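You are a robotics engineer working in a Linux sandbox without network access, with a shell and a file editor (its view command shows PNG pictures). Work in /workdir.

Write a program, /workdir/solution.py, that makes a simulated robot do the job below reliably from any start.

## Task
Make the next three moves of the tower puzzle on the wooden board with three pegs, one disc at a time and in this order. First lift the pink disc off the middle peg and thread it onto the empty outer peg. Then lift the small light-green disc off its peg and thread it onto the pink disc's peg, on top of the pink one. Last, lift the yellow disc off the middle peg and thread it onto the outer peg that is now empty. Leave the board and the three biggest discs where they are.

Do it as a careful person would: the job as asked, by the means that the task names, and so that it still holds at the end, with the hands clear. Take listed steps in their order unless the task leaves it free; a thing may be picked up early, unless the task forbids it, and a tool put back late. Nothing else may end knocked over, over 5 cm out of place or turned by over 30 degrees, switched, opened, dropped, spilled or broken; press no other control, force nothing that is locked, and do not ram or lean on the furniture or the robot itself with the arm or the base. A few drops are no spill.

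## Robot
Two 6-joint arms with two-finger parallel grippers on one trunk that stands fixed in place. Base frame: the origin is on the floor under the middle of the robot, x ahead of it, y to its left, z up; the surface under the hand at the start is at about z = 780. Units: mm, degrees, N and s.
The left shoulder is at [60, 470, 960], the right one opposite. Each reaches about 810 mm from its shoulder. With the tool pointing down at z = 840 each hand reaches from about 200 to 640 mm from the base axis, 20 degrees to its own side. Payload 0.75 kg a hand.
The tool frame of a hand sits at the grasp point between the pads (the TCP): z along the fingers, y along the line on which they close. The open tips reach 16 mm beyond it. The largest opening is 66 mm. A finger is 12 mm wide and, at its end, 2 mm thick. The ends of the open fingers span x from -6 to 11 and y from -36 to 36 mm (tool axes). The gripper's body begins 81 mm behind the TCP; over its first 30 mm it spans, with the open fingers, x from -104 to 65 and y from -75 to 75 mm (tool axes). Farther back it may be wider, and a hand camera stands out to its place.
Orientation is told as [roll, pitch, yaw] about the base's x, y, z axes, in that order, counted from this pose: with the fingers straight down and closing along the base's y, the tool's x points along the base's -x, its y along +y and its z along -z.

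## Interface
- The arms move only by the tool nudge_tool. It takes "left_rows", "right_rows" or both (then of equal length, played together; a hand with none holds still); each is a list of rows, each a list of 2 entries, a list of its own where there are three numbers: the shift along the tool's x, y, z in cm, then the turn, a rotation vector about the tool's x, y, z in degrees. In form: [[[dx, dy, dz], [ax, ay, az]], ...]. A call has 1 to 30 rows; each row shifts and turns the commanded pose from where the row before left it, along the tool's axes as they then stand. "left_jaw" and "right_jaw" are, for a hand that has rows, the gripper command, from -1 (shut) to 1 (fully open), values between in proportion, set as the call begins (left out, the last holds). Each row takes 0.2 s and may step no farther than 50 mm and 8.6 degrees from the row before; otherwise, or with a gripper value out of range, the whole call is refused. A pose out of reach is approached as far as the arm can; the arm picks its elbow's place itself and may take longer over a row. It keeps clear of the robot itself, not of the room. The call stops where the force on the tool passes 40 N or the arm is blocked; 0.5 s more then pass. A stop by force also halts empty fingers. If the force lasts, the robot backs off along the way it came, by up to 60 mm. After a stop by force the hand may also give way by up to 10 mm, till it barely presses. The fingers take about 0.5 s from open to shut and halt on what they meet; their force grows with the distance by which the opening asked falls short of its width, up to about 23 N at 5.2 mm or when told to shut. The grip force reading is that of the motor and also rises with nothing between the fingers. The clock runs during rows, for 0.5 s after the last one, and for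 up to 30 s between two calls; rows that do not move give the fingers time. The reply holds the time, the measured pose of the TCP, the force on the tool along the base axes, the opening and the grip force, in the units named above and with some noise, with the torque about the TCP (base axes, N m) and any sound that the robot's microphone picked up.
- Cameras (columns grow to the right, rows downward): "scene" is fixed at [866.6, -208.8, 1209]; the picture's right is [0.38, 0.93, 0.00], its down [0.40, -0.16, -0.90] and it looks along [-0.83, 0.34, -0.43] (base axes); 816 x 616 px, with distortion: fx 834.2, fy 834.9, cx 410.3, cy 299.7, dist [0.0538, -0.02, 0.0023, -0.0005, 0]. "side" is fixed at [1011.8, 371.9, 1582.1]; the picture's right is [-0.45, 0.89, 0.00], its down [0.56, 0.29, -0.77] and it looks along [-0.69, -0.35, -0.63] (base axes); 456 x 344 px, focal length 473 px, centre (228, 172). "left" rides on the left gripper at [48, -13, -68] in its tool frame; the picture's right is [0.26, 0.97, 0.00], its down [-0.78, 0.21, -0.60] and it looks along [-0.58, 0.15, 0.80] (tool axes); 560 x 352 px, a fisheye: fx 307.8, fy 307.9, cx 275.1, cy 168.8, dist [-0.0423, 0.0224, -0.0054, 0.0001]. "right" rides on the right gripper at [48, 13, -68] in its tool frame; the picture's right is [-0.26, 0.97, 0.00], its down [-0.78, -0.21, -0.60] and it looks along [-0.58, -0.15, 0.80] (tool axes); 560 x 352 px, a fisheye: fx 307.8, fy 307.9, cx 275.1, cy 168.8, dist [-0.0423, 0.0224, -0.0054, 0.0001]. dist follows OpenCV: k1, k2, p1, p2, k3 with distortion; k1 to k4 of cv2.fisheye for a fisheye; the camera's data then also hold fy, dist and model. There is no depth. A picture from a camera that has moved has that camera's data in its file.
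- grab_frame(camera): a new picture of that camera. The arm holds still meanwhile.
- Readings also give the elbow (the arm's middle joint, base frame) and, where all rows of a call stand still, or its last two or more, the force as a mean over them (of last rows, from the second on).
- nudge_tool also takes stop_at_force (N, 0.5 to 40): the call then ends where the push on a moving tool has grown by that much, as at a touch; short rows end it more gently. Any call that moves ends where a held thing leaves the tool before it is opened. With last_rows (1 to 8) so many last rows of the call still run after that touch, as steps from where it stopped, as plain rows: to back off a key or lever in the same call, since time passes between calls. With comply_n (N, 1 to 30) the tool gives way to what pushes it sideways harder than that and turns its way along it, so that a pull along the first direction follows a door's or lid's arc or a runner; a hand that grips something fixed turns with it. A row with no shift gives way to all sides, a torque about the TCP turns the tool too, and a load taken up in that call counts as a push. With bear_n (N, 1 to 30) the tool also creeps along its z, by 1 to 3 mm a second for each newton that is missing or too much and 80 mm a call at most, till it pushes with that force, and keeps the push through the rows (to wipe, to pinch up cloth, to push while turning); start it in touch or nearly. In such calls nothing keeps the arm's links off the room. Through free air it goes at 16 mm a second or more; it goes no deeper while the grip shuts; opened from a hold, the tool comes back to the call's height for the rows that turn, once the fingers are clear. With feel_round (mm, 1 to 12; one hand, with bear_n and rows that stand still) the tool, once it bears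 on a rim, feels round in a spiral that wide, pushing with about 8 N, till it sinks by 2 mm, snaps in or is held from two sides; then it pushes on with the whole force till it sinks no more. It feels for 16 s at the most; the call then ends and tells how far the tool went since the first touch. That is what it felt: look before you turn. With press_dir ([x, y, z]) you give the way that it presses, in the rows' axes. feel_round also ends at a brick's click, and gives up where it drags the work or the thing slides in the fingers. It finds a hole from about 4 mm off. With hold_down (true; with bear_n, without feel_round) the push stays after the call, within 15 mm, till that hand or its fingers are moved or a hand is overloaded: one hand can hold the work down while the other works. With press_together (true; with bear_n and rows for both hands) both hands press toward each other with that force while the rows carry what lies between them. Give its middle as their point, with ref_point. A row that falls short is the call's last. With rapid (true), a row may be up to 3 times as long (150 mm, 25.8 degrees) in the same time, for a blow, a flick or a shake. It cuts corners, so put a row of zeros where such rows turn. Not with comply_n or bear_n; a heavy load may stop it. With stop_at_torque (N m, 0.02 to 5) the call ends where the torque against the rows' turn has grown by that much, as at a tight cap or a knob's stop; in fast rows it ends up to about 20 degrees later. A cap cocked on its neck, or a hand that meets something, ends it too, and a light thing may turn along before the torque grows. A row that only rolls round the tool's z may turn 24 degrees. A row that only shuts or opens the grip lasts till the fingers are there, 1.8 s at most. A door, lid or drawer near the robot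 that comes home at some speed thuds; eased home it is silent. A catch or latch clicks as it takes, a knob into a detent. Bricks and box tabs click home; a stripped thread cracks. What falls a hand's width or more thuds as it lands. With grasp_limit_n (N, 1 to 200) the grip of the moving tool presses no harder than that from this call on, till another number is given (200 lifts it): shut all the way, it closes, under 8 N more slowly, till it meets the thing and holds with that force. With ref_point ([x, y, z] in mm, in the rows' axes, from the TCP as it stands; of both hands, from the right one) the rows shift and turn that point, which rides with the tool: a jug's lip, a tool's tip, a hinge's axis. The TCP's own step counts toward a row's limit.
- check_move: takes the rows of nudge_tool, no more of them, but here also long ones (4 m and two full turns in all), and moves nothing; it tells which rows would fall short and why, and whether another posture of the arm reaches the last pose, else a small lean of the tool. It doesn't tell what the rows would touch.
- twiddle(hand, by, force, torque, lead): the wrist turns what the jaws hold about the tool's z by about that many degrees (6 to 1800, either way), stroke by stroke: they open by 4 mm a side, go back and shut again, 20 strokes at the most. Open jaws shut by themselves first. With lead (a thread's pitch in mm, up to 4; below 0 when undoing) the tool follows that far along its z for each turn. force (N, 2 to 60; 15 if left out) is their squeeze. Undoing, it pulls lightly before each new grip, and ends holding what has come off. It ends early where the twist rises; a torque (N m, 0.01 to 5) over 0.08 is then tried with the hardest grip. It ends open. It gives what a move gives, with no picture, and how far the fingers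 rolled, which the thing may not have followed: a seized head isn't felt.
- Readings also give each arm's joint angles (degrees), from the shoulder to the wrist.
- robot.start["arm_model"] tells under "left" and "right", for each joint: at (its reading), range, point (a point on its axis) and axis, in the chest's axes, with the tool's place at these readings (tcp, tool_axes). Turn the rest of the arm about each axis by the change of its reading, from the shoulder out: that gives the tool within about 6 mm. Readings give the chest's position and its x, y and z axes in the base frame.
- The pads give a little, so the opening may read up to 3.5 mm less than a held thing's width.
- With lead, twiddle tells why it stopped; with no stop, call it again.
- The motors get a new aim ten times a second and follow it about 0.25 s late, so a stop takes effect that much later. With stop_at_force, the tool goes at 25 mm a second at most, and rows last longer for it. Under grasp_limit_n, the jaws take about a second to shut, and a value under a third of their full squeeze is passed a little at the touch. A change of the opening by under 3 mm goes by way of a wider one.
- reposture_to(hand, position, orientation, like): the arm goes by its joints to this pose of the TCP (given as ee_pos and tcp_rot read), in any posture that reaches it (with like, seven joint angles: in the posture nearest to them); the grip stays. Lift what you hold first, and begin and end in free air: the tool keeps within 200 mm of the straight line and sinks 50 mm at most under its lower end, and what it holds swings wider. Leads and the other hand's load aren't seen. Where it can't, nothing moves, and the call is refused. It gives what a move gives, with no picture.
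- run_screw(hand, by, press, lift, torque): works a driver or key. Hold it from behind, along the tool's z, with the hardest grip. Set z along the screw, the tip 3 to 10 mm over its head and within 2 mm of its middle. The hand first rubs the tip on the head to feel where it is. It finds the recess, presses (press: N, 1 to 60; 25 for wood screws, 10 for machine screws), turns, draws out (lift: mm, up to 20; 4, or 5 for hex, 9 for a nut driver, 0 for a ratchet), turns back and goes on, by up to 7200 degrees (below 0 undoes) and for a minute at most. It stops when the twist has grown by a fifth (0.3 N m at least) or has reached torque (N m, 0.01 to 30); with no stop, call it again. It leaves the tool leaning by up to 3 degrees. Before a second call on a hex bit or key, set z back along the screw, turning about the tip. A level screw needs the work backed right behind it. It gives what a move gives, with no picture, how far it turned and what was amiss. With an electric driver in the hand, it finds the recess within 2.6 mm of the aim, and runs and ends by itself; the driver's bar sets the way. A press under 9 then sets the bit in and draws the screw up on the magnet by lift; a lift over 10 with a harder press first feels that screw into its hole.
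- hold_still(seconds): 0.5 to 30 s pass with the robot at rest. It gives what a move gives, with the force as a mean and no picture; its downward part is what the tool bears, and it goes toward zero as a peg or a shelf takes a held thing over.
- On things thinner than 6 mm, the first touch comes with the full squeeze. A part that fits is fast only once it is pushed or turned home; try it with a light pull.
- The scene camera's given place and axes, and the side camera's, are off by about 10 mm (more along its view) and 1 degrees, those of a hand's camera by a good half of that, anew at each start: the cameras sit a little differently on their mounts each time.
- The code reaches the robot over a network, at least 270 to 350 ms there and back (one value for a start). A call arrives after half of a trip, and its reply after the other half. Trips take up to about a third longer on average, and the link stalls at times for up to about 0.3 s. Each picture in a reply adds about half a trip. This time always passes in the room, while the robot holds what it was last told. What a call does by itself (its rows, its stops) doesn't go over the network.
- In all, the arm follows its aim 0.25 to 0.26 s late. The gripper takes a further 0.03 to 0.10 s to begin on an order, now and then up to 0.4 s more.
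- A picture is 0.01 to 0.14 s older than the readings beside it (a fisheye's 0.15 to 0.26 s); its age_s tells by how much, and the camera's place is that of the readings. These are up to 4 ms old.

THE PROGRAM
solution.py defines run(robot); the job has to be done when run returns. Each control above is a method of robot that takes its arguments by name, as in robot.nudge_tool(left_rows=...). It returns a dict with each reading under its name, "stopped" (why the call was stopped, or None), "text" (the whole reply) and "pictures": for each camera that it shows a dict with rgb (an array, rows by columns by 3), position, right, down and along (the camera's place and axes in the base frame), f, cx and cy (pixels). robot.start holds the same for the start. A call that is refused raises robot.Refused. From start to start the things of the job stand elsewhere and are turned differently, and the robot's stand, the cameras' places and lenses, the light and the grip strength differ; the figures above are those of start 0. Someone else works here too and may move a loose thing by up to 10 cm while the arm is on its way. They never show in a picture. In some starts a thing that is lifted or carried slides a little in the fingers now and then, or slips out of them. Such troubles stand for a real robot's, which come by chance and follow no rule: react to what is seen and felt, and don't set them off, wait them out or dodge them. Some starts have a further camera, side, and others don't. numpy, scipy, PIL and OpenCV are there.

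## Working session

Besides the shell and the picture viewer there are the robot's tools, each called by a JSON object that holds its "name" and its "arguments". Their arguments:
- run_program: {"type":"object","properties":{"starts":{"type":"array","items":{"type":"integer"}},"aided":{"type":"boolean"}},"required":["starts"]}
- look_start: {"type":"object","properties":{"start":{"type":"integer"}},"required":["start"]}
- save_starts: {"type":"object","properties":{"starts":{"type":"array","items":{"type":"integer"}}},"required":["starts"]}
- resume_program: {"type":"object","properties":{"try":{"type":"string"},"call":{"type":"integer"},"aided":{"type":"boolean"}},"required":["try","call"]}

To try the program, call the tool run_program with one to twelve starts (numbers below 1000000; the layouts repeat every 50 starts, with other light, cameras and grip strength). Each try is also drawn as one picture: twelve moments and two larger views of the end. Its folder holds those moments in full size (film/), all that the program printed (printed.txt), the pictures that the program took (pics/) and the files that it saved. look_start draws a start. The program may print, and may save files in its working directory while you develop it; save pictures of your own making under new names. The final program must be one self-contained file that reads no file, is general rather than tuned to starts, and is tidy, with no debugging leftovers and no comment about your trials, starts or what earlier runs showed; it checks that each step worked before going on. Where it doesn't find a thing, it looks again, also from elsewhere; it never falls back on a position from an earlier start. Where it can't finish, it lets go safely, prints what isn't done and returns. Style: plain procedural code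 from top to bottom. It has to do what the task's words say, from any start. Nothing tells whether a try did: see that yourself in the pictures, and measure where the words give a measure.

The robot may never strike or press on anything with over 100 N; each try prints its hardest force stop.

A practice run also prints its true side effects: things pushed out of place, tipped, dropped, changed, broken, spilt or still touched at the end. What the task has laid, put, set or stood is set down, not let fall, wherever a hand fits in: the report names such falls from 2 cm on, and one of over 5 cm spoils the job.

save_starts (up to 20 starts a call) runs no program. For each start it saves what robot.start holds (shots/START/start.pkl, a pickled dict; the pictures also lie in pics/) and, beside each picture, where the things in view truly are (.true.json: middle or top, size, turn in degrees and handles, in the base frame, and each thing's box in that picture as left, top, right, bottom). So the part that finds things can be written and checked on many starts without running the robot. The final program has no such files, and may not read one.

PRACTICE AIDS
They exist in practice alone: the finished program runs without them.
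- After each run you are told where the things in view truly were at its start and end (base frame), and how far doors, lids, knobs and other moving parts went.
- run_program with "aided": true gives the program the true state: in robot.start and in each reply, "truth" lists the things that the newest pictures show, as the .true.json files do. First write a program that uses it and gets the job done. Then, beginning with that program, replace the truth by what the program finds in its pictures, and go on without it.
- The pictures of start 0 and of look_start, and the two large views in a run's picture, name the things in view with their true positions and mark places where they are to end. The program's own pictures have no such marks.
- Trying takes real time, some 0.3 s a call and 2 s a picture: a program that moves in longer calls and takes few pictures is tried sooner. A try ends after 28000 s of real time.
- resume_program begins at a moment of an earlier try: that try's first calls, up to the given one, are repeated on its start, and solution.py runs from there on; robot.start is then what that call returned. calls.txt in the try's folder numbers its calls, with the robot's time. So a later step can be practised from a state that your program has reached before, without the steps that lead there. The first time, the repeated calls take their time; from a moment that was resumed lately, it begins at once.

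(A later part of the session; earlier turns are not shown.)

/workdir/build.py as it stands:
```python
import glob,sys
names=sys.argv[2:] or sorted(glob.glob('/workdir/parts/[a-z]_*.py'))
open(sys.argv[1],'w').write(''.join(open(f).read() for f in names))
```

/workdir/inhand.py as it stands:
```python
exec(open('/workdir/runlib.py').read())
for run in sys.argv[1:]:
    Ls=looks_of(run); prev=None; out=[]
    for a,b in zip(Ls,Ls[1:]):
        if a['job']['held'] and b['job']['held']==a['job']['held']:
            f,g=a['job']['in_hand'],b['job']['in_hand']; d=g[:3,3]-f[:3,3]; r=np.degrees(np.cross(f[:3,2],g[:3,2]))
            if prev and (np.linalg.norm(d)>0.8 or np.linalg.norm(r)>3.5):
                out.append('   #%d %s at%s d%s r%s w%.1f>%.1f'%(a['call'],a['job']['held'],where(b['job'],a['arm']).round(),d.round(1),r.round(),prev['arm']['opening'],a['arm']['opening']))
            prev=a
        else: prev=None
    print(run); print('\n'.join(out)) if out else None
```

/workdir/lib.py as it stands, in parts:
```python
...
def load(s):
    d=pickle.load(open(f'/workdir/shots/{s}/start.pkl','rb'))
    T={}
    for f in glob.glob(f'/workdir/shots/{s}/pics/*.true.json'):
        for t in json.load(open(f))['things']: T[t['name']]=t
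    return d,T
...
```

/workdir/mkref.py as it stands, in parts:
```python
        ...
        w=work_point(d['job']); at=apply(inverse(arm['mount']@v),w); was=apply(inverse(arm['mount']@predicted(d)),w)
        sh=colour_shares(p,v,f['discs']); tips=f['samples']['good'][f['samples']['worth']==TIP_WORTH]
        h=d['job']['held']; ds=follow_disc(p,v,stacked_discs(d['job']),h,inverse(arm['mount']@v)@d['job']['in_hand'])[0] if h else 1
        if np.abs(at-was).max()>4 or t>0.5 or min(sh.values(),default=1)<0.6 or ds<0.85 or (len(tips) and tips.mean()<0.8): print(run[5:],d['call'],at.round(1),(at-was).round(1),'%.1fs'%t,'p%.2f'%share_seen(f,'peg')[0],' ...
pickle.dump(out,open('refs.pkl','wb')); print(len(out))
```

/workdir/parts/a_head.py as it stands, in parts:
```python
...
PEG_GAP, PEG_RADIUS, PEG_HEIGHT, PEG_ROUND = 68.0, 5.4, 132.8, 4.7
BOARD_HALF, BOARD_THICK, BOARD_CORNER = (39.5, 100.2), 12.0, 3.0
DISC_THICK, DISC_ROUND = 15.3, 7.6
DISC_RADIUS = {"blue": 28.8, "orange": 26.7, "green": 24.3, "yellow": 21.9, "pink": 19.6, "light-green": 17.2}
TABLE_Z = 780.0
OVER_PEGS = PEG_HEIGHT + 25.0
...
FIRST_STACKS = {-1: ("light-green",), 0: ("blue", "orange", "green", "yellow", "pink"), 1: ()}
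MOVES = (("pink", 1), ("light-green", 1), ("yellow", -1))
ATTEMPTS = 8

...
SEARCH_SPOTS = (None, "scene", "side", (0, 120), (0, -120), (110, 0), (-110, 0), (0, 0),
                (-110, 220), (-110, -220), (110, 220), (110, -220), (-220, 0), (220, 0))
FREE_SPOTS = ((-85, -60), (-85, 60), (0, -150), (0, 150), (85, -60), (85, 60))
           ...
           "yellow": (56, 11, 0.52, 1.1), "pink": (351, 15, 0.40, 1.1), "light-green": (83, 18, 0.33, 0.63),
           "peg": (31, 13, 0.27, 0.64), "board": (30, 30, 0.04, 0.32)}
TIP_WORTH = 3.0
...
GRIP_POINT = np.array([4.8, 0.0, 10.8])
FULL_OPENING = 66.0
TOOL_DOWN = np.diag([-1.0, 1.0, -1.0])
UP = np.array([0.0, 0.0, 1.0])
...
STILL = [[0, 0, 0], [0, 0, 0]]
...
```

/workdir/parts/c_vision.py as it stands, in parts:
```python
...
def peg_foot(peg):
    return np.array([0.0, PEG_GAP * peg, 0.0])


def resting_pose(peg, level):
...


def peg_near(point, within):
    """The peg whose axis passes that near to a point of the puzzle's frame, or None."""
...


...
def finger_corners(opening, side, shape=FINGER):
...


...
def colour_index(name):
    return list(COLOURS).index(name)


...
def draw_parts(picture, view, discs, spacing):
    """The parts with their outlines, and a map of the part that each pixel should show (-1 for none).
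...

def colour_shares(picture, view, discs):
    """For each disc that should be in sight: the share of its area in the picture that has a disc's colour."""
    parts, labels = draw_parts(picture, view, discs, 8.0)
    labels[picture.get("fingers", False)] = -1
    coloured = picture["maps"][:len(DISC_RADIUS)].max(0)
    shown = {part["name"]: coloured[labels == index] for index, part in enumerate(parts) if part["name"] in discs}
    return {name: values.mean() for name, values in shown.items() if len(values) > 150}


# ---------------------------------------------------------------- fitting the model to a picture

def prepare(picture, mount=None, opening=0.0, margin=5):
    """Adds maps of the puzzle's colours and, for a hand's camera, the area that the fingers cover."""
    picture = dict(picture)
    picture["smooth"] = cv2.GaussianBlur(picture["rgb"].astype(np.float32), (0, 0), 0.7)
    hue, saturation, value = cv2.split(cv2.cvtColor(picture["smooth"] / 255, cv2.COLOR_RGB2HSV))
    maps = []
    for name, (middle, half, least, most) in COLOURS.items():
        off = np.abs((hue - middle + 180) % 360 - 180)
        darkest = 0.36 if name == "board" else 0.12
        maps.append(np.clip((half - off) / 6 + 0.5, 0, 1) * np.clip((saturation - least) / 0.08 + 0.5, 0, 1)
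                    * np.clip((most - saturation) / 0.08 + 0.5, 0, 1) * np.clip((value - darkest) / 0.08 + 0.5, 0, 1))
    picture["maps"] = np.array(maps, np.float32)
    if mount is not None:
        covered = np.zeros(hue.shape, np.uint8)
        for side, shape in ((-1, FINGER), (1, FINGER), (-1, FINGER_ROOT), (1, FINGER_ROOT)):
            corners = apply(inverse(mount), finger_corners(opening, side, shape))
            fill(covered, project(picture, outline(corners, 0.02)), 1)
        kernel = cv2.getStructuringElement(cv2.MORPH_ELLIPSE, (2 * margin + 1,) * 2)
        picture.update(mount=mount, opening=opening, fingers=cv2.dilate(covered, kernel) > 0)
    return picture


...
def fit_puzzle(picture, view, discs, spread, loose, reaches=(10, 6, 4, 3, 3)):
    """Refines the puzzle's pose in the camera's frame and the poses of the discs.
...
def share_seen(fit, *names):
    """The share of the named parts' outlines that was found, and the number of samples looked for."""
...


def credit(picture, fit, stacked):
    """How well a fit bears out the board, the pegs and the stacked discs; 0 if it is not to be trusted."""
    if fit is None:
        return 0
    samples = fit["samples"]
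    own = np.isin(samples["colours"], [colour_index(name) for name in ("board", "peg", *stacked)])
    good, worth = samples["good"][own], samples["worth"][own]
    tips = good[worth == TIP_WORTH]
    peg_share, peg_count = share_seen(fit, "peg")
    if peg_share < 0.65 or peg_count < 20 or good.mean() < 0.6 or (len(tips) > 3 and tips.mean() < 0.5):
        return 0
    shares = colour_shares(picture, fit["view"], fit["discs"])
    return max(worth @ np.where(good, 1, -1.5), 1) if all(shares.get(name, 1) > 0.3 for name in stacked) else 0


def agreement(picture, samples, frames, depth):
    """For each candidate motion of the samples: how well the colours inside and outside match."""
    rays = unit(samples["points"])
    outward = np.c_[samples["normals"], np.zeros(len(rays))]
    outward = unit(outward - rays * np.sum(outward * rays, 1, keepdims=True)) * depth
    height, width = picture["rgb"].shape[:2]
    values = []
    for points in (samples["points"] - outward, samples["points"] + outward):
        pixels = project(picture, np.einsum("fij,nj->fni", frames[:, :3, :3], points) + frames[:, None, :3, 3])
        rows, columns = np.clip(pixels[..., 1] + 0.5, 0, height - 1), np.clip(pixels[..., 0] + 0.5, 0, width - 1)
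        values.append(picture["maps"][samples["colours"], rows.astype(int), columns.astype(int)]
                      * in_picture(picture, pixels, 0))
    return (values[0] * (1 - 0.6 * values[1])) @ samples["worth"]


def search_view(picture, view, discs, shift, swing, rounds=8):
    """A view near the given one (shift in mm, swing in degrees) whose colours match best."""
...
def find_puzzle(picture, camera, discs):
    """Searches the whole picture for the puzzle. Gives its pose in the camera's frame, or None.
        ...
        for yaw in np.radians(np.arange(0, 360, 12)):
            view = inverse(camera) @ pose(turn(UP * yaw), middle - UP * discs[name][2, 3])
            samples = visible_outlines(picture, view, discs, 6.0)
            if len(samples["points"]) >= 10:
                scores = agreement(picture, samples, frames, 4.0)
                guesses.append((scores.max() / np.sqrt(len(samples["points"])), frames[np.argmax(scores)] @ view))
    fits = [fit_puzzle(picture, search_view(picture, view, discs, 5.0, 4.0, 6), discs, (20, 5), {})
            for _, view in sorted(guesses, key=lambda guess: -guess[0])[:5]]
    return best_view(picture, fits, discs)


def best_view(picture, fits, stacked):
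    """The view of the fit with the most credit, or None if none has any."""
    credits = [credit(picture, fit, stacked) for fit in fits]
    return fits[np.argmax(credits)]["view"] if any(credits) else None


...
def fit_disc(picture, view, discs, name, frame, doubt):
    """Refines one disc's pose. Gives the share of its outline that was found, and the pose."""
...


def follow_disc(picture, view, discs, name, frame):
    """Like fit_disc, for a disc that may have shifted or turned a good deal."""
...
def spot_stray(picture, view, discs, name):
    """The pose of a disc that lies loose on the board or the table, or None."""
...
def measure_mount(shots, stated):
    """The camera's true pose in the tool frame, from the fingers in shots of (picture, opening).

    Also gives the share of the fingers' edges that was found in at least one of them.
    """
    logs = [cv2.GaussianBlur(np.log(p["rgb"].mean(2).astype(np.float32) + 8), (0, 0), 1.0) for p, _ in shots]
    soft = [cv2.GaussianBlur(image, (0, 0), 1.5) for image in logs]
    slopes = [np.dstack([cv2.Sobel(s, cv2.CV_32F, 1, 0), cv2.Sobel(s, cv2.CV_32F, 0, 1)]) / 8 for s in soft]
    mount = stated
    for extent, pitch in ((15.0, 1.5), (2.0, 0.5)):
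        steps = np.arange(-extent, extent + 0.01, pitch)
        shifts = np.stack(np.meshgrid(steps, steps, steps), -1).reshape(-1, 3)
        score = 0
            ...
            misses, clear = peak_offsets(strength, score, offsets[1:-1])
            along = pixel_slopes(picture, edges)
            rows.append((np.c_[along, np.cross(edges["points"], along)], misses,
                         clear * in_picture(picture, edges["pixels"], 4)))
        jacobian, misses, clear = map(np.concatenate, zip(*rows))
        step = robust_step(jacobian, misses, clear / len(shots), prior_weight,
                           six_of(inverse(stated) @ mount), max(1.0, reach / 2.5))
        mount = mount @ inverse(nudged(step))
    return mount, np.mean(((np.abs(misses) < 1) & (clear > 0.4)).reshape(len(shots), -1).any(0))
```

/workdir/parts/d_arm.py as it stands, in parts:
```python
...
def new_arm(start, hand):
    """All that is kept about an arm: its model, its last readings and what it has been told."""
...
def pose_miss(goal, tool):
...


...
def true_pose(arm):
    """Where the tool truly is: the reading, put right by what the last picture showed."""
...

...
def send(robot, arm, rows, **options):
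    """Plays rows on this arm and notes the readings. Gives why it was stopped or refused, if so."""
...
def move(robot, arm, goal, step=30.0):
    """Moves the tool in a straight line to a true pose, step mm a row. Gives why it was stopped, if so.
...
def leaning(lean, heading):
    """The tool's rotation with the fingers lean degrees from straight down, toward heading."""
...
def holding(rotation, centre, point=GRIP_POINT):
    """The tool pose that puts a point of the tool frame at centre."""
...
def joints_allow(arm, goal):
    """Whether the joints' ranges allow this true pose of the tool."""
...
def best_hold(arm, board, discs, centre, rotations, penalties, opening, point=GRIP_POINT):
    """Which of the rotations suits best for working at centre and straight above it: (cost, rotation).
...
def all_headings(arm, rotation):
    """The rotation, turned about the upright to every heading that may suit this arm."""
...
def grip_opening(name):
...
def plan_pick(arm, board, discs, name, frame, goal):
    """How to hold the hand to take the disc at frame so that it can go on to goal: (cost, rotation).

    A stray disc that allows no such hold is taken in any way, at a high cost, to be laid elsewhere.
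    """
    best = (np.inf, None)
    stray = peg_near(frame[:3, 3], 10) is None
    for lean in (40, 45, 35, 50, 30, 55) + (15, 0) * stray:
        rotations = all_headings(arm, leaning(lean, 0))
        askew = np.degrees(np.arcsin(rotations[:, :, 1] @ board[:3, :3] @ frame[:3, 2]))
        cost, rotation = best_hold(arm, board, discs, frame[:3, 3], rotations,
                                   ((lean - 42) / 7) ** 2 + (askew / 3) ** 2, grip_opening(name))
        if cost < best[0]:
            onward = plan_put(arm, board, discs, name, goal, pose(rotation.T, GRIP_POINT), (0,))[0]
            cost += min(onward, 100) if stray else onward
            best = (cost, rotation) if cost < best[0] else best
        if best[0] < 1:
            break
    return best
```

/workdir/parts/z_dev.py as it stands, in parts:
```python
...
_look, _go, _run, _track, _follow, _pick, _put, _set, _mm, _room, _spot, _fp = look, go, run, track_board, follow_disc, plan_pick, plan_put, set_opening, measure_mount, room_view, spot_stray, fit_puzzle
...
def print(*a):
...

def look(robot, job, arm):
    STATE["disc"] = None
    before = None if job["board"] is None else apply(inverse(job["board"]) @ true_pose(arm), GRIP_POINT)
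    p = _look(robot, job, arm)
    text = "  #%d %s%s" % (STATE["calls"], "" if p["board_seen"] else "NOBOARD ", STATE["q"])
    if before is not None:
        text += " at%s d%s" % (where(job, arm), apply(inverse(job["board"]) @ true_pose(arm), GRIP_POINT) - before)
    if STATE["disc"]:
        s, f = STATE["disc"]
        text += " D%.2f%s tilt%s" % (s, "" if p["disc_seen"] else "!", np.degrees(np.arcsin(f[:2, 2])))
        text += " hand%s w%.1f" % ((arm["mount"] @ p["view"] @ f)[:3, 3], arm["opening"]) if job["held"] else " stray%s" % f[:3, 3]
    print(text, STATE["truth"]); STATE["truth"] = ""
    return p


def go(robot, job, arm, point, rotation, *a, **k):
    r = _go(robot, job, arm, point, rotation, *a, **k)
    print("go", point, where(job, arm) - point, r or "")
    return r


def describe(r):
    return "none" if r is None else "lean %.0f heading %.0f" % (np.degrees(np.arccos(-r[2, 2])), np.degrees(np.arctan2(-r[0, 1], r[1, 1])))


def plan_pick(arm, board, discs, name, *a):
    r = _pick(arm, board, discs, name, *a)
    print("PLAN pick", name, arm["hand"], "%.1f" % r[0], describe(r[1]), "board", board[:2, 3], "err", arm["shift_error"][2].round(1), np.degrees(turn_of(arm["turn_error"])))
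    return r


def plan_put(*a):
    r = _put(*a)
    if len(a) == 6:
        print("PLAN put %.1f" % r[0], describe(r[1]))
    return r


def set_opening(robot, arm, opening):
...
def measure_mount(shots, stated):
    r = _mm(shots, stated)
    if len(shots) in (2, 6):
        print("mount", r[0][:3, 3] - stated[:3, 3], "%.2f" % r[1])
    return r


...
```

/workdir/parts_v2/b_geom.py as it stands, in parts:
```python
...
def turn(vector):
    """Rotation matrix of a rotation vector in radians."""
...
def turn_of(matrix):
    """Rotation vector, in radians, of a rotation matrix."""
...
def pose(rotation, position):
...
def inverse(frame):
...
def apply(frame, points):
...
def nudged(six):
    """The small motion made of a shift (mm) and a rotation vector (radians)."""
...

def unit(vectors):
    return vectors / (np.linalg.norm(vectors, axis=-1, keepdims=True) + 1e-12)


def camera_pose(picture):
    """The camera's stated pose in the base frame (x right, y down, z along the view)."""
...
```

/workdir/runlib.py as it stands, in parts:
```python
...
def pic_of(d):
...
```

```bash
cd /workdir && cat > parts/e_job.py <<'E'


# ---------------------------------------------------------------- looking
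# job holds what is known of the job: the board's pose, the stacks, a stray or a held disc with its
# pose in the hand, the arm that works and the rotation in which its hand is to be.

def upright(frame):
    """The nearest pose of a board that lies flat on the table."""
    return pose(turn(UP * np.arctan2(frame[1, 0] - frame[0, 1], frame[0, 0] + frame[1, 1])),
                np.r_[frame[:2, 3], TABLE_Z + BOARD_THICK])


def stacked_discs(job):
    return {name: resting_pose(peg, level) for peg, names in job["stacks"].items() for level, name in enumerate(names)}


def lying_discs(job):
    return {**stacked_discs(job), **job["stray"]}


def top_of(job, peg):
    """Where the next disc on a peg comes to rest."""
    return resting_pose(peg, len(job["stacks"][peg]))


def room_view(robot, job, camera):
    """A new picture of a fixed camera with the puzzle's pose in it, or None if it does not show the puzzle."""
    if camera not in robot.start["pictures"]:
        return None
    picture = prepare(robot.grab_frame(camera=camera)["pictures"][camera])
    picture["view"] = find_puzzle(picture, camera_pose(picture), stacked_discs(job))
    return None if picture["view"] is None else picture


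def place_board_roughly(robot, job):
    picture = room_view(robot, job, "scene") or room_view(robot, job, "side")
    if picture:
        job["board"] = upright(camera_pose(picture) @ picture["view"])


def hand_picture(robot, arm):
    """A picture of the hand's camera; the first few also tell how the camera sits on the hand."""
    picture = robot.grab_frame(camera=arm["hand"])["pictures"][arm["hand"]]
    if len(arm["shots"]) < 6:
        arm["shots"].append((picture, arm["opening"]))
        arm["mount"] = measure_mount(arm["shots"], arm["stated_mount"])
    return prepare(picture, arm["mount"], arm["opening"])


def track_board(picture, job, arm):
    """The puzzle's pose in the camera's frame: looked for where expected, then near there, then anywhere."""
    camera, stacked = true_pose(arm) @ arm["mount"], stacked_discs(job)

    def fit_from(view, doubt):
        free = {job["held"]: inverse(arm["mount"] @ view) @ job["in_hand"]} if job["held"] else job["stray"]
        fit = fit_puzzle(picture, view, {**stacked, **free}, (doubt, 0.4 * doubt), dict.fromkeys(free, (6, 6, 8)))
        return fit if fit and (camera @ fit["view"])[2, 2] > np.cos(np.radians(15)) else None

    view = None
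    if job["board"] is not None:
        expected, way = inverse(camera) @ job["board"], pose_miss(arm["read"], arm["read_when_seen"])
        doubt = min(2 + 0.03 * np.linalg.norm(way[:3]) + 0.1 * np.degrees(np.linalg.norm(way[3:])), 10)
        fit = fit_from(expected, doubt)
        if credit(fit, stacked) and share_seen(fit, "peg")[0] > (0.8 if doubt < 4 else 0.94):
            return fit["view"]
        near = fit_from(search_view(picture, expected, stacked, 6.0, 3.0), 8)
        fits = [fit, near] + [fit_from(found["view"] @ pose(np.eye(3), UP * lift), 8)
                              for found in (fit, near) if found for lift in (-16, -8, 0, 8, 16)]
        view = best_view(fits, stacked)
    if view is None:
        view = find_puzzle(picture, camera, stacked)
        view = None if view is None else best_view([fit_from(view, 5)], stacked)
    return view


def note_board(job, arm, view):
    """Places the board beside the tool as seen, and notes by how much the arm's readings are off."""
    seen, read = inverse(arm["mount"] @ view), arm["read"]
    heading = upright(read @ inverse(seen))[:3, :3]
    if job["board"] is not None and angle_between(heading, job["board"]) < 9:
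        heading = job["board"][:3, :3]
    job["board"] = upright(pose(heading, read[:3, 3] - heading @ seen[:3, 3]))
    tool = job["board"] @ seen
    arm["shift_error"], arm["turn_error"] = tool[:3, 3] - read[:3, 3], tool[:3, :3] @ read[:3, :3].T
    arm["read_when_seen"] = read


def look(robot, job):
    """Looks with the hand's camera and notes where the board, the tool and a held or stray disc are.

    Gives the picture, with the puzzle's pose in it and with whether the board and the disc were seen.
    """
    arm = job["arm"]
    picture = hand_picture(robot, arm)
    view = track_board(picture, job, arm)
    picture.update(board_seen=view is not None, disc_seen=False)
    if view is not None:
        note_board(job, arm, view)
    if job["board"] is None:
        return picture
    picture["view"] = view = inverse(true_pose(arm) @ arm["mount"]) @ job["board"]
    if job["held"]:
        to_tool = arm["mount"] @ view
        share, frame = follow_disc(picture, view, stacked_discs(job), job["held"], inverse(to_tool) @ job["in_hand"])
        picture["disc_seen"] = share > 0.7 and np.linalg.norm(apply(to_tool, frame[:3, 3]) - GRIP_POINT) < 16
        if picture["disc_seen"]:
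            job["in_hand"] = to_tool @ frame
    for name, frame in job["stray"].items():
        share, frame = follow_disc(picture, view, stacked_discs(job), name, frame)
        picture["disc_seen"] = share > 0.65
        if picture["disc_seen"]:
            job["stray"][name] = frame
    return picture


# ---------------------------------------------------------------- getting about and searching

def work_point(job):
    return job["in_hand"][:3, 3] if job["held"] else GRIP_POINT


def where(job):
    """The held disc's middle, or the empty hand's grip point, in the puzzle's frame."""
    return apply(inverse(job["board"]) @ true_pose(job["arm"]), work_point(job))


def go(robot, job, point, step=8.0, tries=1):
    """Brings that middle or grip point to a point of the puzzle's frame. Gives why it was stopped, if so."""
    for _ in range(tries):
        stopped = move(robot, job["arm"], holding(job["rotation"], apply(job["board"], point), work_point(job)), step)
        if stopped or np.linalg.norm(where(job) - point) < 2:
            break
    return stopped


def rise(robot, arm, height):
    """Takes the tool straight up to a height in the base frame, unless it is there already."""
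    for _ in range(3):
        now = true_pose(arm)
        if now[2, 3] < height - 6:
            move(robot, arm, pose(now[:3, :3], np.r_[now[:2, 3], height]), 20)


def park(robot, arm):
    """Takes a hand out to its own side, well above the table."""
    rise(robot, arm, 1000)
    move(robot, arm, pose(TOOL_DOWN, [330, arm["side"] * 420, 1060]), 40)


def look_over(robot, job, spot):
    """Looks at a spot of the table (base frame) from above, from as near to it as the hand can get."""
    arm = job["arm"]
    rise(robot, arm, 960)
    aim = pose(leaning(18, 0), [max(spot[0] - 90, 160), spot[1], 985.0])
    while aim[0, 3] >= 160 and not joints_allow(arm, aim):
        aim[:2, 3] += 15 * unit((arm["points"][1] - aim[:3, 3])[:2])
    if np.linalg.norm((aim - true_pose(arm))[:3, 3]) > 25 or angle_between(aim, true_pose(arm)) > 8:
        move(robot, arm, aim, 40)
    return look(robot, job)


def survey(robot, job):
    """A picture of the whole board, sought where it seems to be and then elsewhere; None if there is none."""
    side = job["arm"]["side"]
    for spot in (None, None, (300, 0), (300, 170 * side), (300, -170 * side), (450, 0), None):
        if spot is not None or job["board"] is not None:
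            picture = look_over(robot, job, job["board"][:2, 3] if spot is None else spot)
            if picture["board_seen"] and np.linalg.norm(where(job)[:2] - (-90, 0)) > 50:
                closer = look_over(robot, job, job["board"][:2, 3])
                return closer if closer["board_seen"] else picture
            if picture["board_seen"]:
                return picture
        place_board_roughly(robot, job)
    return None


def change_arm(robot, job, arm):
    """Makes this arm the one that works, with the other out of its way. Tells whether it sees the board."""
    park(robot, next(other for other in job["arms"] if other is not arm))
    job["arm"] = arm
    return survey(robot, job) is not None


def forget_disc(job, name):
    job["stray"].clear()
    job["stacks"] = {peg: [other for other in names if other != name] for peg, names in job["stacks"].items()}


def spot_on_stack(picture, job, name):
    """Tells whether a picture of the board shows the disc on top of a stack, and notes it there if so."""
    shares = {peg: fit_disc(picture, picture["view"], stacked_discs(job), name, top_of(job, peg), (1, 0.5, 1))[0]
              for peg in job["stacks"]}
    peg = max(shares, key=shares.get)
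    if shares[peg] > 0.6:
        job["stacks"][peg].append(name)
    return shares[peg] > 0.6


def find_disc(robot, job, name):
    """Looks for a disc on the pegs, then on the board and all round it. Tells whether it was found."""
    forget_disc(job, name)
    set_opening(robot, job["arm"], FULL_OPENING)
    picture = survey(robot, job)
    for spot in SEARCH_SPOTS if picture else ():
        if isinstance(spot, str):
            picture = room_view(robot, job, spot)
        elif spot is not None:
            picture = look_over(robot, job, apply(job["board"], (*spot, 0)))
        if picture and picture.get("board_seen") and spot_on_stack(picture, job, name):
            return True
        frame = spot_stray(picture, picture["view"], stacked_discs(job), name) if picture else None
        if frame is not None:
            picture = look_over(robot, job, apply(job["board"], frame[:3, 3]))
            frame = spot_stray(picture, picture["view"], stacked_discs(job), name)
        if frame is not None:
            job["stray"][name] = frame
            return True
    return False


# ---------------------------------------------------------------- guided steps
# These give None if they worked, else a few words on what went wrong.

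def has_disc(job):
    return bool(job["held"]) and job["arm"]["opening"] > 2 * DISC_RADIUS[job["held"]] - 11


def on_peg(job):
    """The peg that passes through the held disc, or None."""
    return peg_near(where(job), 4) if where(job)[2] < PEG_HEIGHT - 3 else None


def disc_tilt(job, rotation):
    """By how many degrees the held disc is off the level with the hand in this rotation."""
    return np.degrees(np.arccos(min(abs(rotation[2, :3] @ job["in_hand"][:3, 2]), 1)))


def set_down_point(job, rest):
    """Where the held disc's middle is, over its resting place, when it or a fingertip is about to touch."""
    tips = np.vstack([finger_corners(job["arm"]["opening"], side)[:4] for side in (-1, 1)]) - work_point(job)
    rim = (DISC_RADIUS[job["held"]] - DISC_ROUND) * np.sin(np.radians(disc_tilt(job, job["rotation"])))
    return rest + UP * max(rim, -np.min(tips @ job["rotation"][2]) - DISC_THICK / 2, 0.3)


def step_to(robot, job, point, step=8.0, tries=1):
    """Goes to a point of the puzzle's frame, then looks at how things stand."""
    board = job["board"]
    stopped = go(robot, job, point, step, tries)
    for _ in range(2):
        if job["held"] and not has_disc(job):
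            return "it slipped out of the fingers"
        picture = look(robot, job)
        if job["held"] and not picture["disc_seen"]:
            send(robot, job["arm"], [STILL])
        if picture["disc_seen" if job["stray"] else "board_seen"] and (has_disc(job) or not job["held"]):
            break
    else:
        return "the camera has lost sight of it"
    if stopped:
        return f"the arm was stopped ({stopped})"
    if np.linalg.norm(apply(job["board"], point) - apply(board, point)) > 20 or angle_between(board, job["board"]) > 8:
        return "the board has been moved"
    return None


def careful_step(robot, job, point):
    """A step along a peg. A disc that has turned in the fingers binds there and takes the board along."""
    arm = job["arm"]
    play, error = arm["play"].copy(), arm["shift_error"]
    trouble = step_to(robot, job, point)
    if has_disc(job) and disc_tilt(job, true_pose(arm)) > 8:
        arm["play"], board_raised = play, (error - arm["shift_error"])[2]
        if board_raised > 3:
            go(robot, job, where(job) - UP * board_raised)
        return "it has turned in the fingers"
    return trouble


def cross_over(robot, job, point):
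    """Crosses over the pegs to above a point: the higher, the more the hand has to turn on the way."""
    if angle_between(job["rotation"], true_pose(job["arm"])) > 100:
        look_over(robot, job, job["board"][:2, 3])
    higher = 0.15 * max(angle_between(job["rotation"], true_pose(job["arm"])) - 30, 0)
    return step_to(robot, job, np.r_[point[:2], OVER_PEGS + higher], 30.0, 2)


def slide(robot, job, axis, height, stretch=28.0):
    """Moves up or down an upright axis to a height, with a look after each stretch."""
    way = np.sign(height - where(job)[2])
    for _ in range(10):
        now = where(job)[2]
        axis = next(iter(job["stray"].values()))[:3, 3] if job["stray"] else axis
        trouble = careful_step(robot, job, np.r_[axis[:2], now + (height - now) / (int(abs(height - now) / stretch) + 1)])
        if not trouble and not job["stray"] and np.linalg.norm((where(job) - axis)[:2]) > 7:
            trouble = "the hand has come off its line"
        if trouble or (height - where(job)[2]) * way < 4:
            return trouble
        if (where(job)[2] - now) * way < 1:
            break
    return "the hand makes no headway"


def settle(robot, job, point, sideways, height):
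    """Goes to a point and corrects until the picture shows it within these bounds (mm), or nearly."""
    for attempt in range(7):
        trouble = careful_step(robot, job, point)
        miss, slack = where(job) - point, 1 + 0.25 * attempt
        if trouble or (np.linalg.norm(miss[:2]) < sideways * slack and abs(miss[2]) < height * slack):
            return trouble
    return "the hand does not come to rest where it should"


# ---------------------------------------------------------------- the moves

def choose_hold(robot, job, name, target):
    """Settles which arm takes the disc and in which rotation."""
    def plan(arm):
        discs = lying_discs(job)
        frame = discs.pop(name)
        return plan_pick(arm, job["board"], discs, name, frame, top_of(job, target)[:3, 3])

    cost, rotation = plan(job["arm"])
    other = next(arm for arm in job["arms"] if arm is not job["arm"])
    if cost > 8 and plan(other)[0] + 8 < cost:
        rotation = plan(other)[1] if change_arm(robot, job, other) else None
    job["rotation"] = rotation
    return "neither arm can get at it" if rotation is None else None


def choose_level(job, lowest, on_the_spot=False):
    """Settles a rotation of the hand in which the held disc lies level and can go down to lowest."""
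    present = true_pose(job["arm"])[:3, :3] if on_the_spot else None
    rotation = plan_put(job["arm"], job["board"], stacked_discs(job), job["held"], lowest, job["in_hand"], present=present)[1]
    if rotation is None:
        return "it cannot be threaded as it is held"
    job["rotation"] = rotation
    return None


def pick_up(robot, job, name, target):
    """Comes down over the disc with open fingers and grips it."""
    def centre():
        return lying_discs(job)[name][:3, 3]

    trouble = choose_hold(robot, job, name, target)
    if trouble:
        return trouble
    set_opening(robot, job["arm"], grip_opening(name))
    # The short way up and down again shows the joints' dead bands before they matter.
    trouble = (cross_over(robot, job, centre()) or slide(robot, job, centre(), centre()[2] + 18, 45.0)
               or go(robot, job, centre() + 32 * UP, tries=3) or go(robot, job, centre() + 12 * UP)
               or settle(robot, job, centre() + 0.5 * UP, 1.2, 0.9))
    if trouble:
        return trouble
    set_opening(robot, job["arm"], 2 * DISC_RADIUS[name] - 15)
    if abs(job["arm"]["opening"] - 2 * DISC_RADIUS[name] + 2) > 5:
        return "the fingers did not close on it"
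    job.update(held=name, in_hand=inverse(true_pose(job["arm"])) @ job["board"] @ lying_discs(job)[name])
    forget_disc(job, name)
    look(robot, job)
    return None


def lift_clear(robot, job):
    """Lifts the held disc straight up, off its peg if it is on one, till it is over the pegs."""
    centre, peg = where(job), on_peg(job)
    if peg is None:
        rise(robot, job["arm"], job["board"][2, 3] + OVER_PEGS + 10)
        return None
    return go(robot, job, peg_foot(peg) + UP * (centre[2] + 6)) or slide(robot, job, peg_foot(peg), OVER_PEGS)


def thread(robot, job, target):
    """Carries the held disc from wherever it is over to a peg, threads it on and brings it down to rest."""
    foot, rest, peg = peg_foot(target), top_of(job, target)[:3, 3], on_peg(job)
    trouble = None
    if peg is not None and disc_tilt(job, true_pose(job["arm"])) > 6:
        trouble = choose_level(job, rest if peg == target else where(job), True) or careful_step(robot, job, where(job))
    if peg != target:
        trouble = (trouble or lift_clear(robot, job)
                   or choose_level(job, rest) or cross_over(robot, job, foot)
                   or choose_level(job, rest, True) or settle(robot, job, foot + UP * (PEG_HEIGHT + 14), 1.0, 3.0)
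                   or slide(robot, job, foot, PEG_HEIGHT - 8)
                   or (None if on_peg(job) == target else "it has missed the peg"))
    if not trouble and where(job)[2] > rest[2] + 14:
        trouble = slide(robot, job, foot, rest[2] + 10, 30.0)
    return trouble or settle(robot, job, set_down_point(job, rest), 2.5, 1.2)


def lay_aside(robot, job):
    """Lowers the held disc: down its peg if it is on one, else onto the table beside the board."""
    if on_peg(job) is not None:
        go(robot, job, set_down_point(job, top_of(job, on_peg(job))[:3, 3]), tries=2)
        return
    rests = [np.r_[spot, DISC_THICK / 2 - BOARD_THICK + 1] for spot in FREE_SPOTS]
    holds = [plan_put(job["arm"], job["board"], stacked_discs(job), job["held"], rest, job["in_hand"], 15, 60)
             for rest in rests]
    best = np.argmin([cost for cost, _ in holds])
    job["rotation"] = leaning(20, 0) if holds[best][1] is None else holds[best][1]
    lift_clear(robot, job)
    cross_over(robot, job, rests[best])
    for above in (90, 30, 0):
        if has_disc(job):
            step_to(robot, job, set_down_point(job, rests[best]) + UP * above, tries=2)


def let_go(robot, job, name):
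    """Opens the fingers just wide enough and takes the hand straight up, over the pegs."""
    set_opening(robot, job["arm"], grip_opening(name))
    job["held"] = None
    rise(robot, job["arm"], job["board"][2, 3] + OVER_PEGS + 5)


def try_move(robot, job, name, target):
    """Takes a disc to a peg. What goes wrong is made good in the same hold, or else the disc is laid aside."""
    trouble = pick_up(robot, job, name, target) or thread(robot, job, target)
    for retries_left in range(RETRIES, -1, -1):
        if trouble:
            print(f"The {name} disc: {trouble}.")
        if not (trouble and has_disc(job)):
            break
        if on_peg(job) is None:
            survey(robot, job)
        if retries_left:
            trouble = thread(robot, job, target)
        else:
            lay_aside(robot, job)
    let_go(robot, job, name)
    return trouble


def make_move(robot, job, name, target):
    """Tries until the disc is seen to lie on its peg."""
    trouble = None
    for attempts_left in range(ATTEMPTS, -1, -1):
        if not find_disc(robot, job, name):
            return "it is nowhere to be seen"
        if name in job["stacks"][target]:
            return None
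        if attempts_left:
            trouble = try_move(robot, job, name, target)
    return trouble or "it does not get onto its peg"


def run(robot):
    job = {"stacks": {peg: list(names) for peg, names in FIRST_STACKS.items()}, "stray": {}, "held": None, "board": None,
           "arms": [new_arm(robot.start, hand) for hand in ("left", "right")]}
    place_board_roughly(robot, job)
    left_first = job["board"] is not None and apply(job["board"], peg_foot(0.5))[1] > 0
    if not change_arm(robot, job, job["arms"][0 if left_first else 1]):
        print("Not done: the puzzle is nowhere to be seen, so no disc was moved.")
        return
    for number, (name, target) in enumerate(MOVES):
        trouble = make_move(robot, job, name, target)
        if trouble:
            print(f"Not done: {', '.join(disc for disc, _ in MOVES[number:])}. The {name} disc: {trouble}.")
            break
    else:
        print("All three moves are made.")
    park(robot, job["arm"])
E
python3 - <<'E'
def cut(s,a,b,new):
    i=s.index(a); j=s.index(b,i) if b else len(s)
    return s[:i]+new+s[j:]
s=open('parts/a_head.py').read()
s=s.replace('ATTEMPTS = 8','ATTEMPTS, RETRIES = 8, 3').replace('"board": (30, 30, 0.04, 0.32)','"board": (28, 33, 0.04, 0.32)')
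open('parts/a_head.py','w').write(s)
s=open('parts/b_geom.py').read()
s=s.replace('''def unit(vectors):''','''def angle_between(first, second):
    """The angle, in degrees, between two rotations or the rotations of two poses."""
    return np.degrees(np.linalg.norm(turn_of(first[:3, :3].T @ second[:3, :3])))


def unit(vectors):''')
open('parts/b_geom.py','w').write(s)
s=open('parts/c_vision.py').read()
s=cut(s,'def colour_shares','# ---------------------------------------------------------------- fitting the model','''def discs_present(picture, view, discs):
    """Whether every disc that should be in plain sight has some disc's colour in the picture."""
    parts, labels = draw_parts(picture, view, discs, 8.0)
    labels[picture.get("fingers", False)] = -1
    coloured = picture["maps"][:len(DISC_RADIUS)].max(0)
    shown = [coloured[labels == index] for index, part in enumerate(parts) if part["name"] in discs]
    return all(values.mean() > 0.25 for values in shown if len(values) > 150)


''')
s=s.replace('''    hue, saturation, value = cv2.split(cv2.cvtColor(picture["smooth"] / 255, cv2.COLOR_RGB2HSV))
''','''    red, green, blue = cv2.split(picture["smooth"] / 255)
    # Overexposed wood has lost some of its red.
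    red += np.clip((red - 0.96) * 30, 0, 1) * np.clip(green / 0.85 - 1, 0, 1) * (blue > 0.6)
    hue, saturation, value = cv2.split(cv2.cvtColor(cv2.merge([red, green, blue]), cv2.COLOR_RGB2HSV))
''')
s=cut(s,'def credit','def agreement','''def credit(fit, stacked):
    """How well a fit bears out the board, the pegs and the stacked discs; 0 if it is not to be trusted."""
    if fit is None:
        return 0
    samples = fit["samples"]
    own = np.isin(samples["colours"], [colour_index(name) for name in ("board", "peg", *stacked)])
    good, worth = samples["good"][own], samples["worth"][own]
    tips = good[worth == TIP_WORTH]
    peg_share, peg_count = share_seen(fit, "peg")
    if peg_share < 0.65 or peg_count < 20 or good.mean() < 0.6 or (len(tips) > 7 and tips.mean() < 0.25):
        return 0
    return max(worth @ np.where(good, 1, -1.5), 1)


''')
s=s.replace('''    return best_view(picture, fits, discs)
''','''    return best_view([fit for fit in fits if fit and discs_present(picture, fit["view"], discs)], discs)
''').replace('def best_view(picture, fits, stacked)','def best_view(fits, stacked)').replace('credit(picture, fit, stacked) for','credit(fit, stacked) for')
s=s.replace('''    """The camera's true pose in the tool frame, from the fingers in shots of (picture, opening).

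    Also gives the share of the fingers' edges that was found in at least one of them.
    """''','''    """The camera's true pose in the tool frame, from the fingers in shots of (picture, opening)."""''')
s=s.replace('''    return mount, np.mean(((np.abs(misses) < 1) & (clear > 0.4)).reshape(len(shots), -1).any(0))''','''    return mount''')
open('parts/c_vision.py','w').write(s)
s=open('parts/d_arm.py').read()
s=cut(s,'def plan_put','def plan_pick','''def plan_put(arm, board, discs, name, centre, in_hand, tilt_step=4, most_tilt=4, present=None):
    """How to hold the hand to bring a held disc down to centre, as level as can be: (cost, rotation).

    With the hand's present rotation given, those near it are preferred.
    """
    normal = in_hand[:3, 2] * -np.sign(in_hand[:3, 2] @ [1, 0, 1])
    ahead = unit(np.cross([0, 1, 0], normal))
    level = np.array([ahead, np.cross(normal, ahead), normal])
    best = (np.inf, None)
    for tilt in range(0, most_tilt + 1, tilt_step):
        for about in ((0, 1, 0), (0, -1, 0), (1, 0, 0), (-1, 0, 0))[:4 if tilt else 1]:
            if best[0] > tilt ** 2 / 4:
                rotations = all_headings(arm, turn(np.radians(tilt) * np.array(about)) @ level)
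                turning = np.array([0 if present is None else angle_between(present, each) for each in rotations])
                hold = best_hold(arm, board, discs, centre, rotations, tilt ** 2 / 4 + (turning / 10) ** 2,
                                 grip_opening(name), in_hand[:3, 3])
                best = hold if hold[0] < best[0] else best
    return best


''')
s=s.replace('pose(rotation.T, GRIP_POINT), (0,))[0]','pose(rotation.T, GRIP_POINT), most_tilt=0)[0]')
open('parts/d_arm.py','w').write(s)

s=open('parts/z_dev.py').read()
s=s.replace('def look(robot, job, arm):\n','def look(robot, job):\n    arm = job["arm"]\n').replace('_look(robot, job, arm)','_look(robot, job)').replace('where(job, arm)','where(job)')
s=s.replace('def go(robot, job, arm, point, rotation, *a, **k):\n    r = _go(robot, job, arm, point, rotation, *a, **k)','def go(robot, job, point, *a, **k):\n    r = _go(robot, job, point, *a, **k)')
s=s.replace('def plan_put(*a):\n    r = _put(*a)\n    if len(a) == 6:','def plan_put(*a, **k):\n    r = _put(*a, **k)\n    if "most_tilt" not in k:')
s=s.replace('r[0][:3, 3] - stated[:3, 3], "%.2f" % r[1])','r[:3, 3] - stated[:3, 3])')
s=s.replace('''"lean %.0f heading %.0f" % (np.degrees(np.arccos(-r[2, 2])), np.degrees(np.arctan2(-r[0, 1], r[1, 1])))''','''"lean %.0f heading %.0f roll %.0f" % (np.degrees(np.arccos(-r[2, 2])), np.degrees(np.arctan2(-r[0, 1], r[1, 1])), np.degrees(np.arcsin(r[2, 1])))''')
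open('parts/z_dev.py','w').write(s)
s=open('mkref.py').read()
s=s.replace("sh=colour_shares(p,v,f['discs']); ","").replace(" or min(sh.values(),default=1)<0.6","").replace(",{k:round(float(x),2) for k,x in sh.items() if x<0.6}","").replace("np.abs(at-was).max()>4","np.abs(at-was).max()>9").replace("ds<0.85","ds<0.8")
open('mkref.py','w').write(s)
s=open('inhand.py').read().replace("where(b['job'],a['arm'])","where({**b['job'],'arm':a['arm']})").replace("norm(d)>0.8","norm(d)>1.6").replace("norm(r)>3.5","norm(r)>4.5"); open('inhand.py','w').write(s)
E
python3 build.py solution.py && python3 -c "import solution" && python3 mkref.py runs/008* | cut -c1-150
```

```text
008_start14 5 [-75.8  -9.9 182.4] [13.1 -8.1  3.4] 0.7s p0.99 tips 5/5 D1.00
008_start14 14 [ 0.3 -1.6 85.7] [-1.  -0.9 -1.2] 0.1s p0.99 tips 6/9 D1.00
008_start14 24 [  0.8   0.3 103.2] [0.6 0.5 1. ] 0.0s p0.96 tips 5/10 D1.00
008_start14 52 [-78.9   7.9 182.9] [16.  12.2  3. ] 0.0s p0.97 tips 8/8 D1.00
008_start14 121 [-81.6   7.9 179. ] [ 9.5 10.6  0.3] 0.0s p0.96 tips 8/8 D1.00
008_start2 91 [  0.  -66.4  38.6] [0.5 0.7 1. ] 0.6s p0.79 tips 0/0 D1.00
008_start2 180 [-87.5   6.7 185.1] [ 4.2 10.9  6.6] 0.6s p0.97 tips 8/8 D1.00
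008_start20 4 [-84.6  20.7 180.1] [ 6.5 23.2 -0.8] 0.6s p1.00 tips 8/8 D1.00
008_start20 41 [ 1.7 67.7 99.3] [-0.2 -0.1  1.6] 0.0s p0.98 tips 11/14 D1.00
008_start21 5 [-79.8 -11.6 180. ] [11.6 -8.4 -0.1] 0.6s p0.88 tips 8/8 D1.00
008_start21 54 [-93.1  -2.6 182.9] [-0.4  1.1 -1.4] 0.6s p0.93 tips 9/9 D1.00
008_start21 59 [  5.9 -69.8 160.5] [ 5.7 -0.5  1.4] 0.3s p0.82 tips 16/21 D1.00
008_start21 90 [ -1.1 -68.8 157.8] [-0.6 -0.4 -0.7] 0.0s p0.85 tips 15/20 D0.98
008_start21 93 [ -5.1  66.5 151.6] [-5.1 -0.8  0.1] 0.5s p0.93 tips 16/21 D0.98
008_start21 95 [ -1.8  66.8 148.8] [-0.   0.2 -0.4] 0.0s p0.92 tips 17/22 D1.00
008_start21 97 [  0.3  68.2 147.8] [0.1 0.1 0.3] 0.0s p0.92 tips 17/22 D1.00
008_start21 114 [-93.9  -6.  181.1] [-1.7 -1.2 -2.4] 0.5s p0.88 tips 8/8 D1.00
008_start21 147 [  0.2 -68.1 151.2] [ 0. -0. -0.] 0.0s p0.91 tips 16/21 D1.00
008_start21 170 [-99.   -6.9 174.8] [-7.5 -3.6 -4. ] 0.6s p0.90 tips 8/8 D1.00
008_start24 11 [-91.2  -4.6 184.6] [ 0.  -0.5  0. ] 0.0s p0.93 tips 2/8 D1.00
008_start3 4 [-108.3   14.1  173.5] [-31.4  17.9  -4.8] 0.6s p0.99 tips 8/8 D1.00
008_start3 14 [ 2.1  1.3 87.5] [0.5 0.9 0.2] 0.0s p0.96 tips 9/14 D1.00
008_start3 157 [ -1.7 -70.9   7.2] [-2.3 -1.2 -2.4] 0.5s p0.94 tips 0/0 D0.94
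008_start3 164 [-95.4 -10.6 195.6] [-3.  -4.8 12.1] 0.0s p0.97 tips 9/9 D1.00
008_start31 4 [-109.6   -6.5  176.5] [-18.6  -3.1  -4.5] 0.5s p0.99 tips 8/8 D1.00
008_start31 54 [-103.8  -19.   180.5] [-10.9 -13.9  -1.5] 0.5s p0.94 tips 12/12 D1.00
008_start31 117 [-98.8 -16.9 180.3] [ -6.1 -15.5  -0.7] 0.5s p0.97 tips 11/11 D1.00
008_start31 122 [  2.9  11.1 152.9] [ 3.2 11.1 -4.4] 0.0s p1.00 tips 21/21 D1.00
008_start31 171 [-97.9 -18.3 189.9] [ -6.2 -11.7   4.7] 0.0s p0.98 tips 11/11 D1.00
008_start39 4 [-104.     3.4  182.6] [-14.2   7.7   1.4] 0.0s p0.98 tips 10/10 D1.00
008_start39 153 [ -0.6 -68.1 121.7] [-0.4  0.2 -0.9] 0.0s p0.97 tips 2/5 D0.91
008_start39 154 [ -0.9 -68.2 121.6] [-0.5  0.2 -1.1] 0.0s p0.97 tips 2/5 D0.91
008_start41 4 [-112.1  -35.7  181.8] [-18.8 -30.7   2.1] 0.5s p0.99 tips 11/11 D1.00
008_start41 26 [-0.1  1.3 93.9] [0.4 0.1 0.5] 0.0s p0.97 tips 5/9 D1.00
008_start5 5 [-79.3  -7.7 183.8] [11.7 -5.8  2.7] 0.0s p0.99 tips 4/4 D1.00
008_start5 54 [-81.8  -1.9 182.8] [11.7  2.3  3.7] 0.0s p0.98 tips 6/6 D1.00
008_start5 112 [-83.8   0.2 179.6] [9.3 4.1 1.8] 0.0s p0.95 tips 7/7 D1.00
008_start7 198 [-81.3  -8.5 179.9] [11.4 -6.1  2.2] 0.0s p0.98 tips 8/8 D1.00
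777
```

```bash
cd /workdir && python3 - <<'E'
s=open('parts/c_vision.py').read()
old=s[s.index('    tips = good[worth == TIP_WORTH]'):s.index('    return max(worth @')]
new='''    peg_share, peg_count = share_seen(fit, "peg")
    tips = good[worth == TIP_WORTH]
    height_unknown = peg_count > 0.7 * len(good) and len(tips) > 7 and tips.mean() < 0.25
    if peg_share < 0.65 or peg_count < 20 or good.mean() < 0.6 or height_unknown:
        return 0
'''
open('parts/c_vision.py','w').write(s.replace(old,new))
E
cat > stress.py <<'E'
exec(open('/workdir/runlib.py').read())
import copy
mode=sys.argv[1]; R=pickle.load(open('refs.pkl','rb')); rng=np.random.default_rng(int(sys.argv[2])); N=int(sys.argv[3])
def at(d,v): return apply(inverse(d['arm']['mount']@v),work_point(d['job']))
if mode!='near': R=[d for d in R if at(d,d['ref'])[2]>150]
res=[]
for i in rng.permutation(len(R))[:N]:
    d=R[i]; p=pic_of(d); arm,job=d['arm'],copy.deepcopy(d['job'])
    cam=true_pose(arm)@arm['mount']; B=cam@d['ref']
    if mode=='moved':
        a=rng.uniform(0,2*np.pi); r=rng.uniform(20,100); e=np.r_[r*np.cos(a),r*np.sin(a),0,0,0,np.radians(rng.uniform(-20,20))]; job['board']=B@nudged(e)
    else:
        k=1 if mode=='over' else 0.4
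        e=np.r_[rng.normal(size=3)*6,np.radians(rng.normal(size=3)*1.5)]*k; T=true_pose(arm); job['board']=T@nudged(e)@inverse(T)@B
    v=track_board(p,job,arm); a0=at(d,d['ref'])
    err=None if v is None else at(d,v)-a0
    res.append('none' if v is None else 'ok' if np.abs(err).max()<(2 if a0[2]<170 else 5) else 'BAD')
    if res[-1]=='BAD' or (res[-1]=='none' and mode!='moved'): print(d['file'][5:17],d['call'],a0.round(),e[:3].round(),None if v is None else err.round(1))
print({k:res.count(k) for k in set(res)})
E
(python3 stress.py over 0 160 > dbg/s1.txt; python3 stress.py near 0 200 >> dbg/s1.txt) & python3 stress.py moved 0 120 > dbg/s2.txt; wait; cat dbg/s1.txt dbg/s2.txt
```

```text
008_start31/ 87 [ -0. -69. 157.] [ 6. -9.  8.] [-0.2  0.4  3.2]
008_start14/ 123 [-82.   8. 179.] [-14.   1.  -8.] [-4.9 -0.2 -6.9]
{'ok': 158, 'BAD': 2}
{'ok': 200}
008_start31/ 90 [ -1.  72. 161.] [  9. -93.   0.] [-42.1  74.8  30.3]
008_start14/ 91 [  0.  65. 158.] [10. 75.  0.] [  0.9 -68.   -0.6]
{'BAD': 2, 'ok': 60, 'none': 58}
```

```bash
cd /workdir && python3 - <<'E'
s=open('parts/e_job.py').read()
s=s.replace('''        return "the camera has lost sight of it"
''','''        return LOST_SIGHT
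''')
s=s.replace('''        if on_peg(job) is None:
            survey(robot, job)
        if retries_left:
''','''        if on_peg(job) is None or (trouble == LOST_SIGHT and retries_left):
            survey(robot, job)
        if retries_left:
''')
open('parts/e_job.py','w').write(s)
s=open('parts/a_head.py').read()
s=s.replace('ATTEMPTS, RETRIES = 8, 3\n','ATTEMPTS, RETRIES = 8, 3\nLOST_SIGHT = "the camera has lost sight of it"\n')
open('parts/a_head.py','w').write(s)
E
python3 build.py solution.py; python3 -c "import solution"
cat > moved.py <<'E'
import pickle,sys,numpy as np
for run in sys.argv[1:]:
    first={};big={}
    for e in pickle.load(open(run+'/log.pkl','rb')):
        if e[0]=='grab_frame':
            for t in e[2].get('truth') or []:
                c=t.get('centre') or t.get('top')
                if c is None: continue
                first.setdefault(t['name'],c); d=np.linalg.norm(np.subtract(c,first[t['name']]))
                if d>10 and t['name'] not in('pink disc','small green disc','yellow disc'): big[t['name']]=round(d)
    if big: print(run,big)
E
python3 moved.py runs/008* runs/006*
```

```text
(no output)
```

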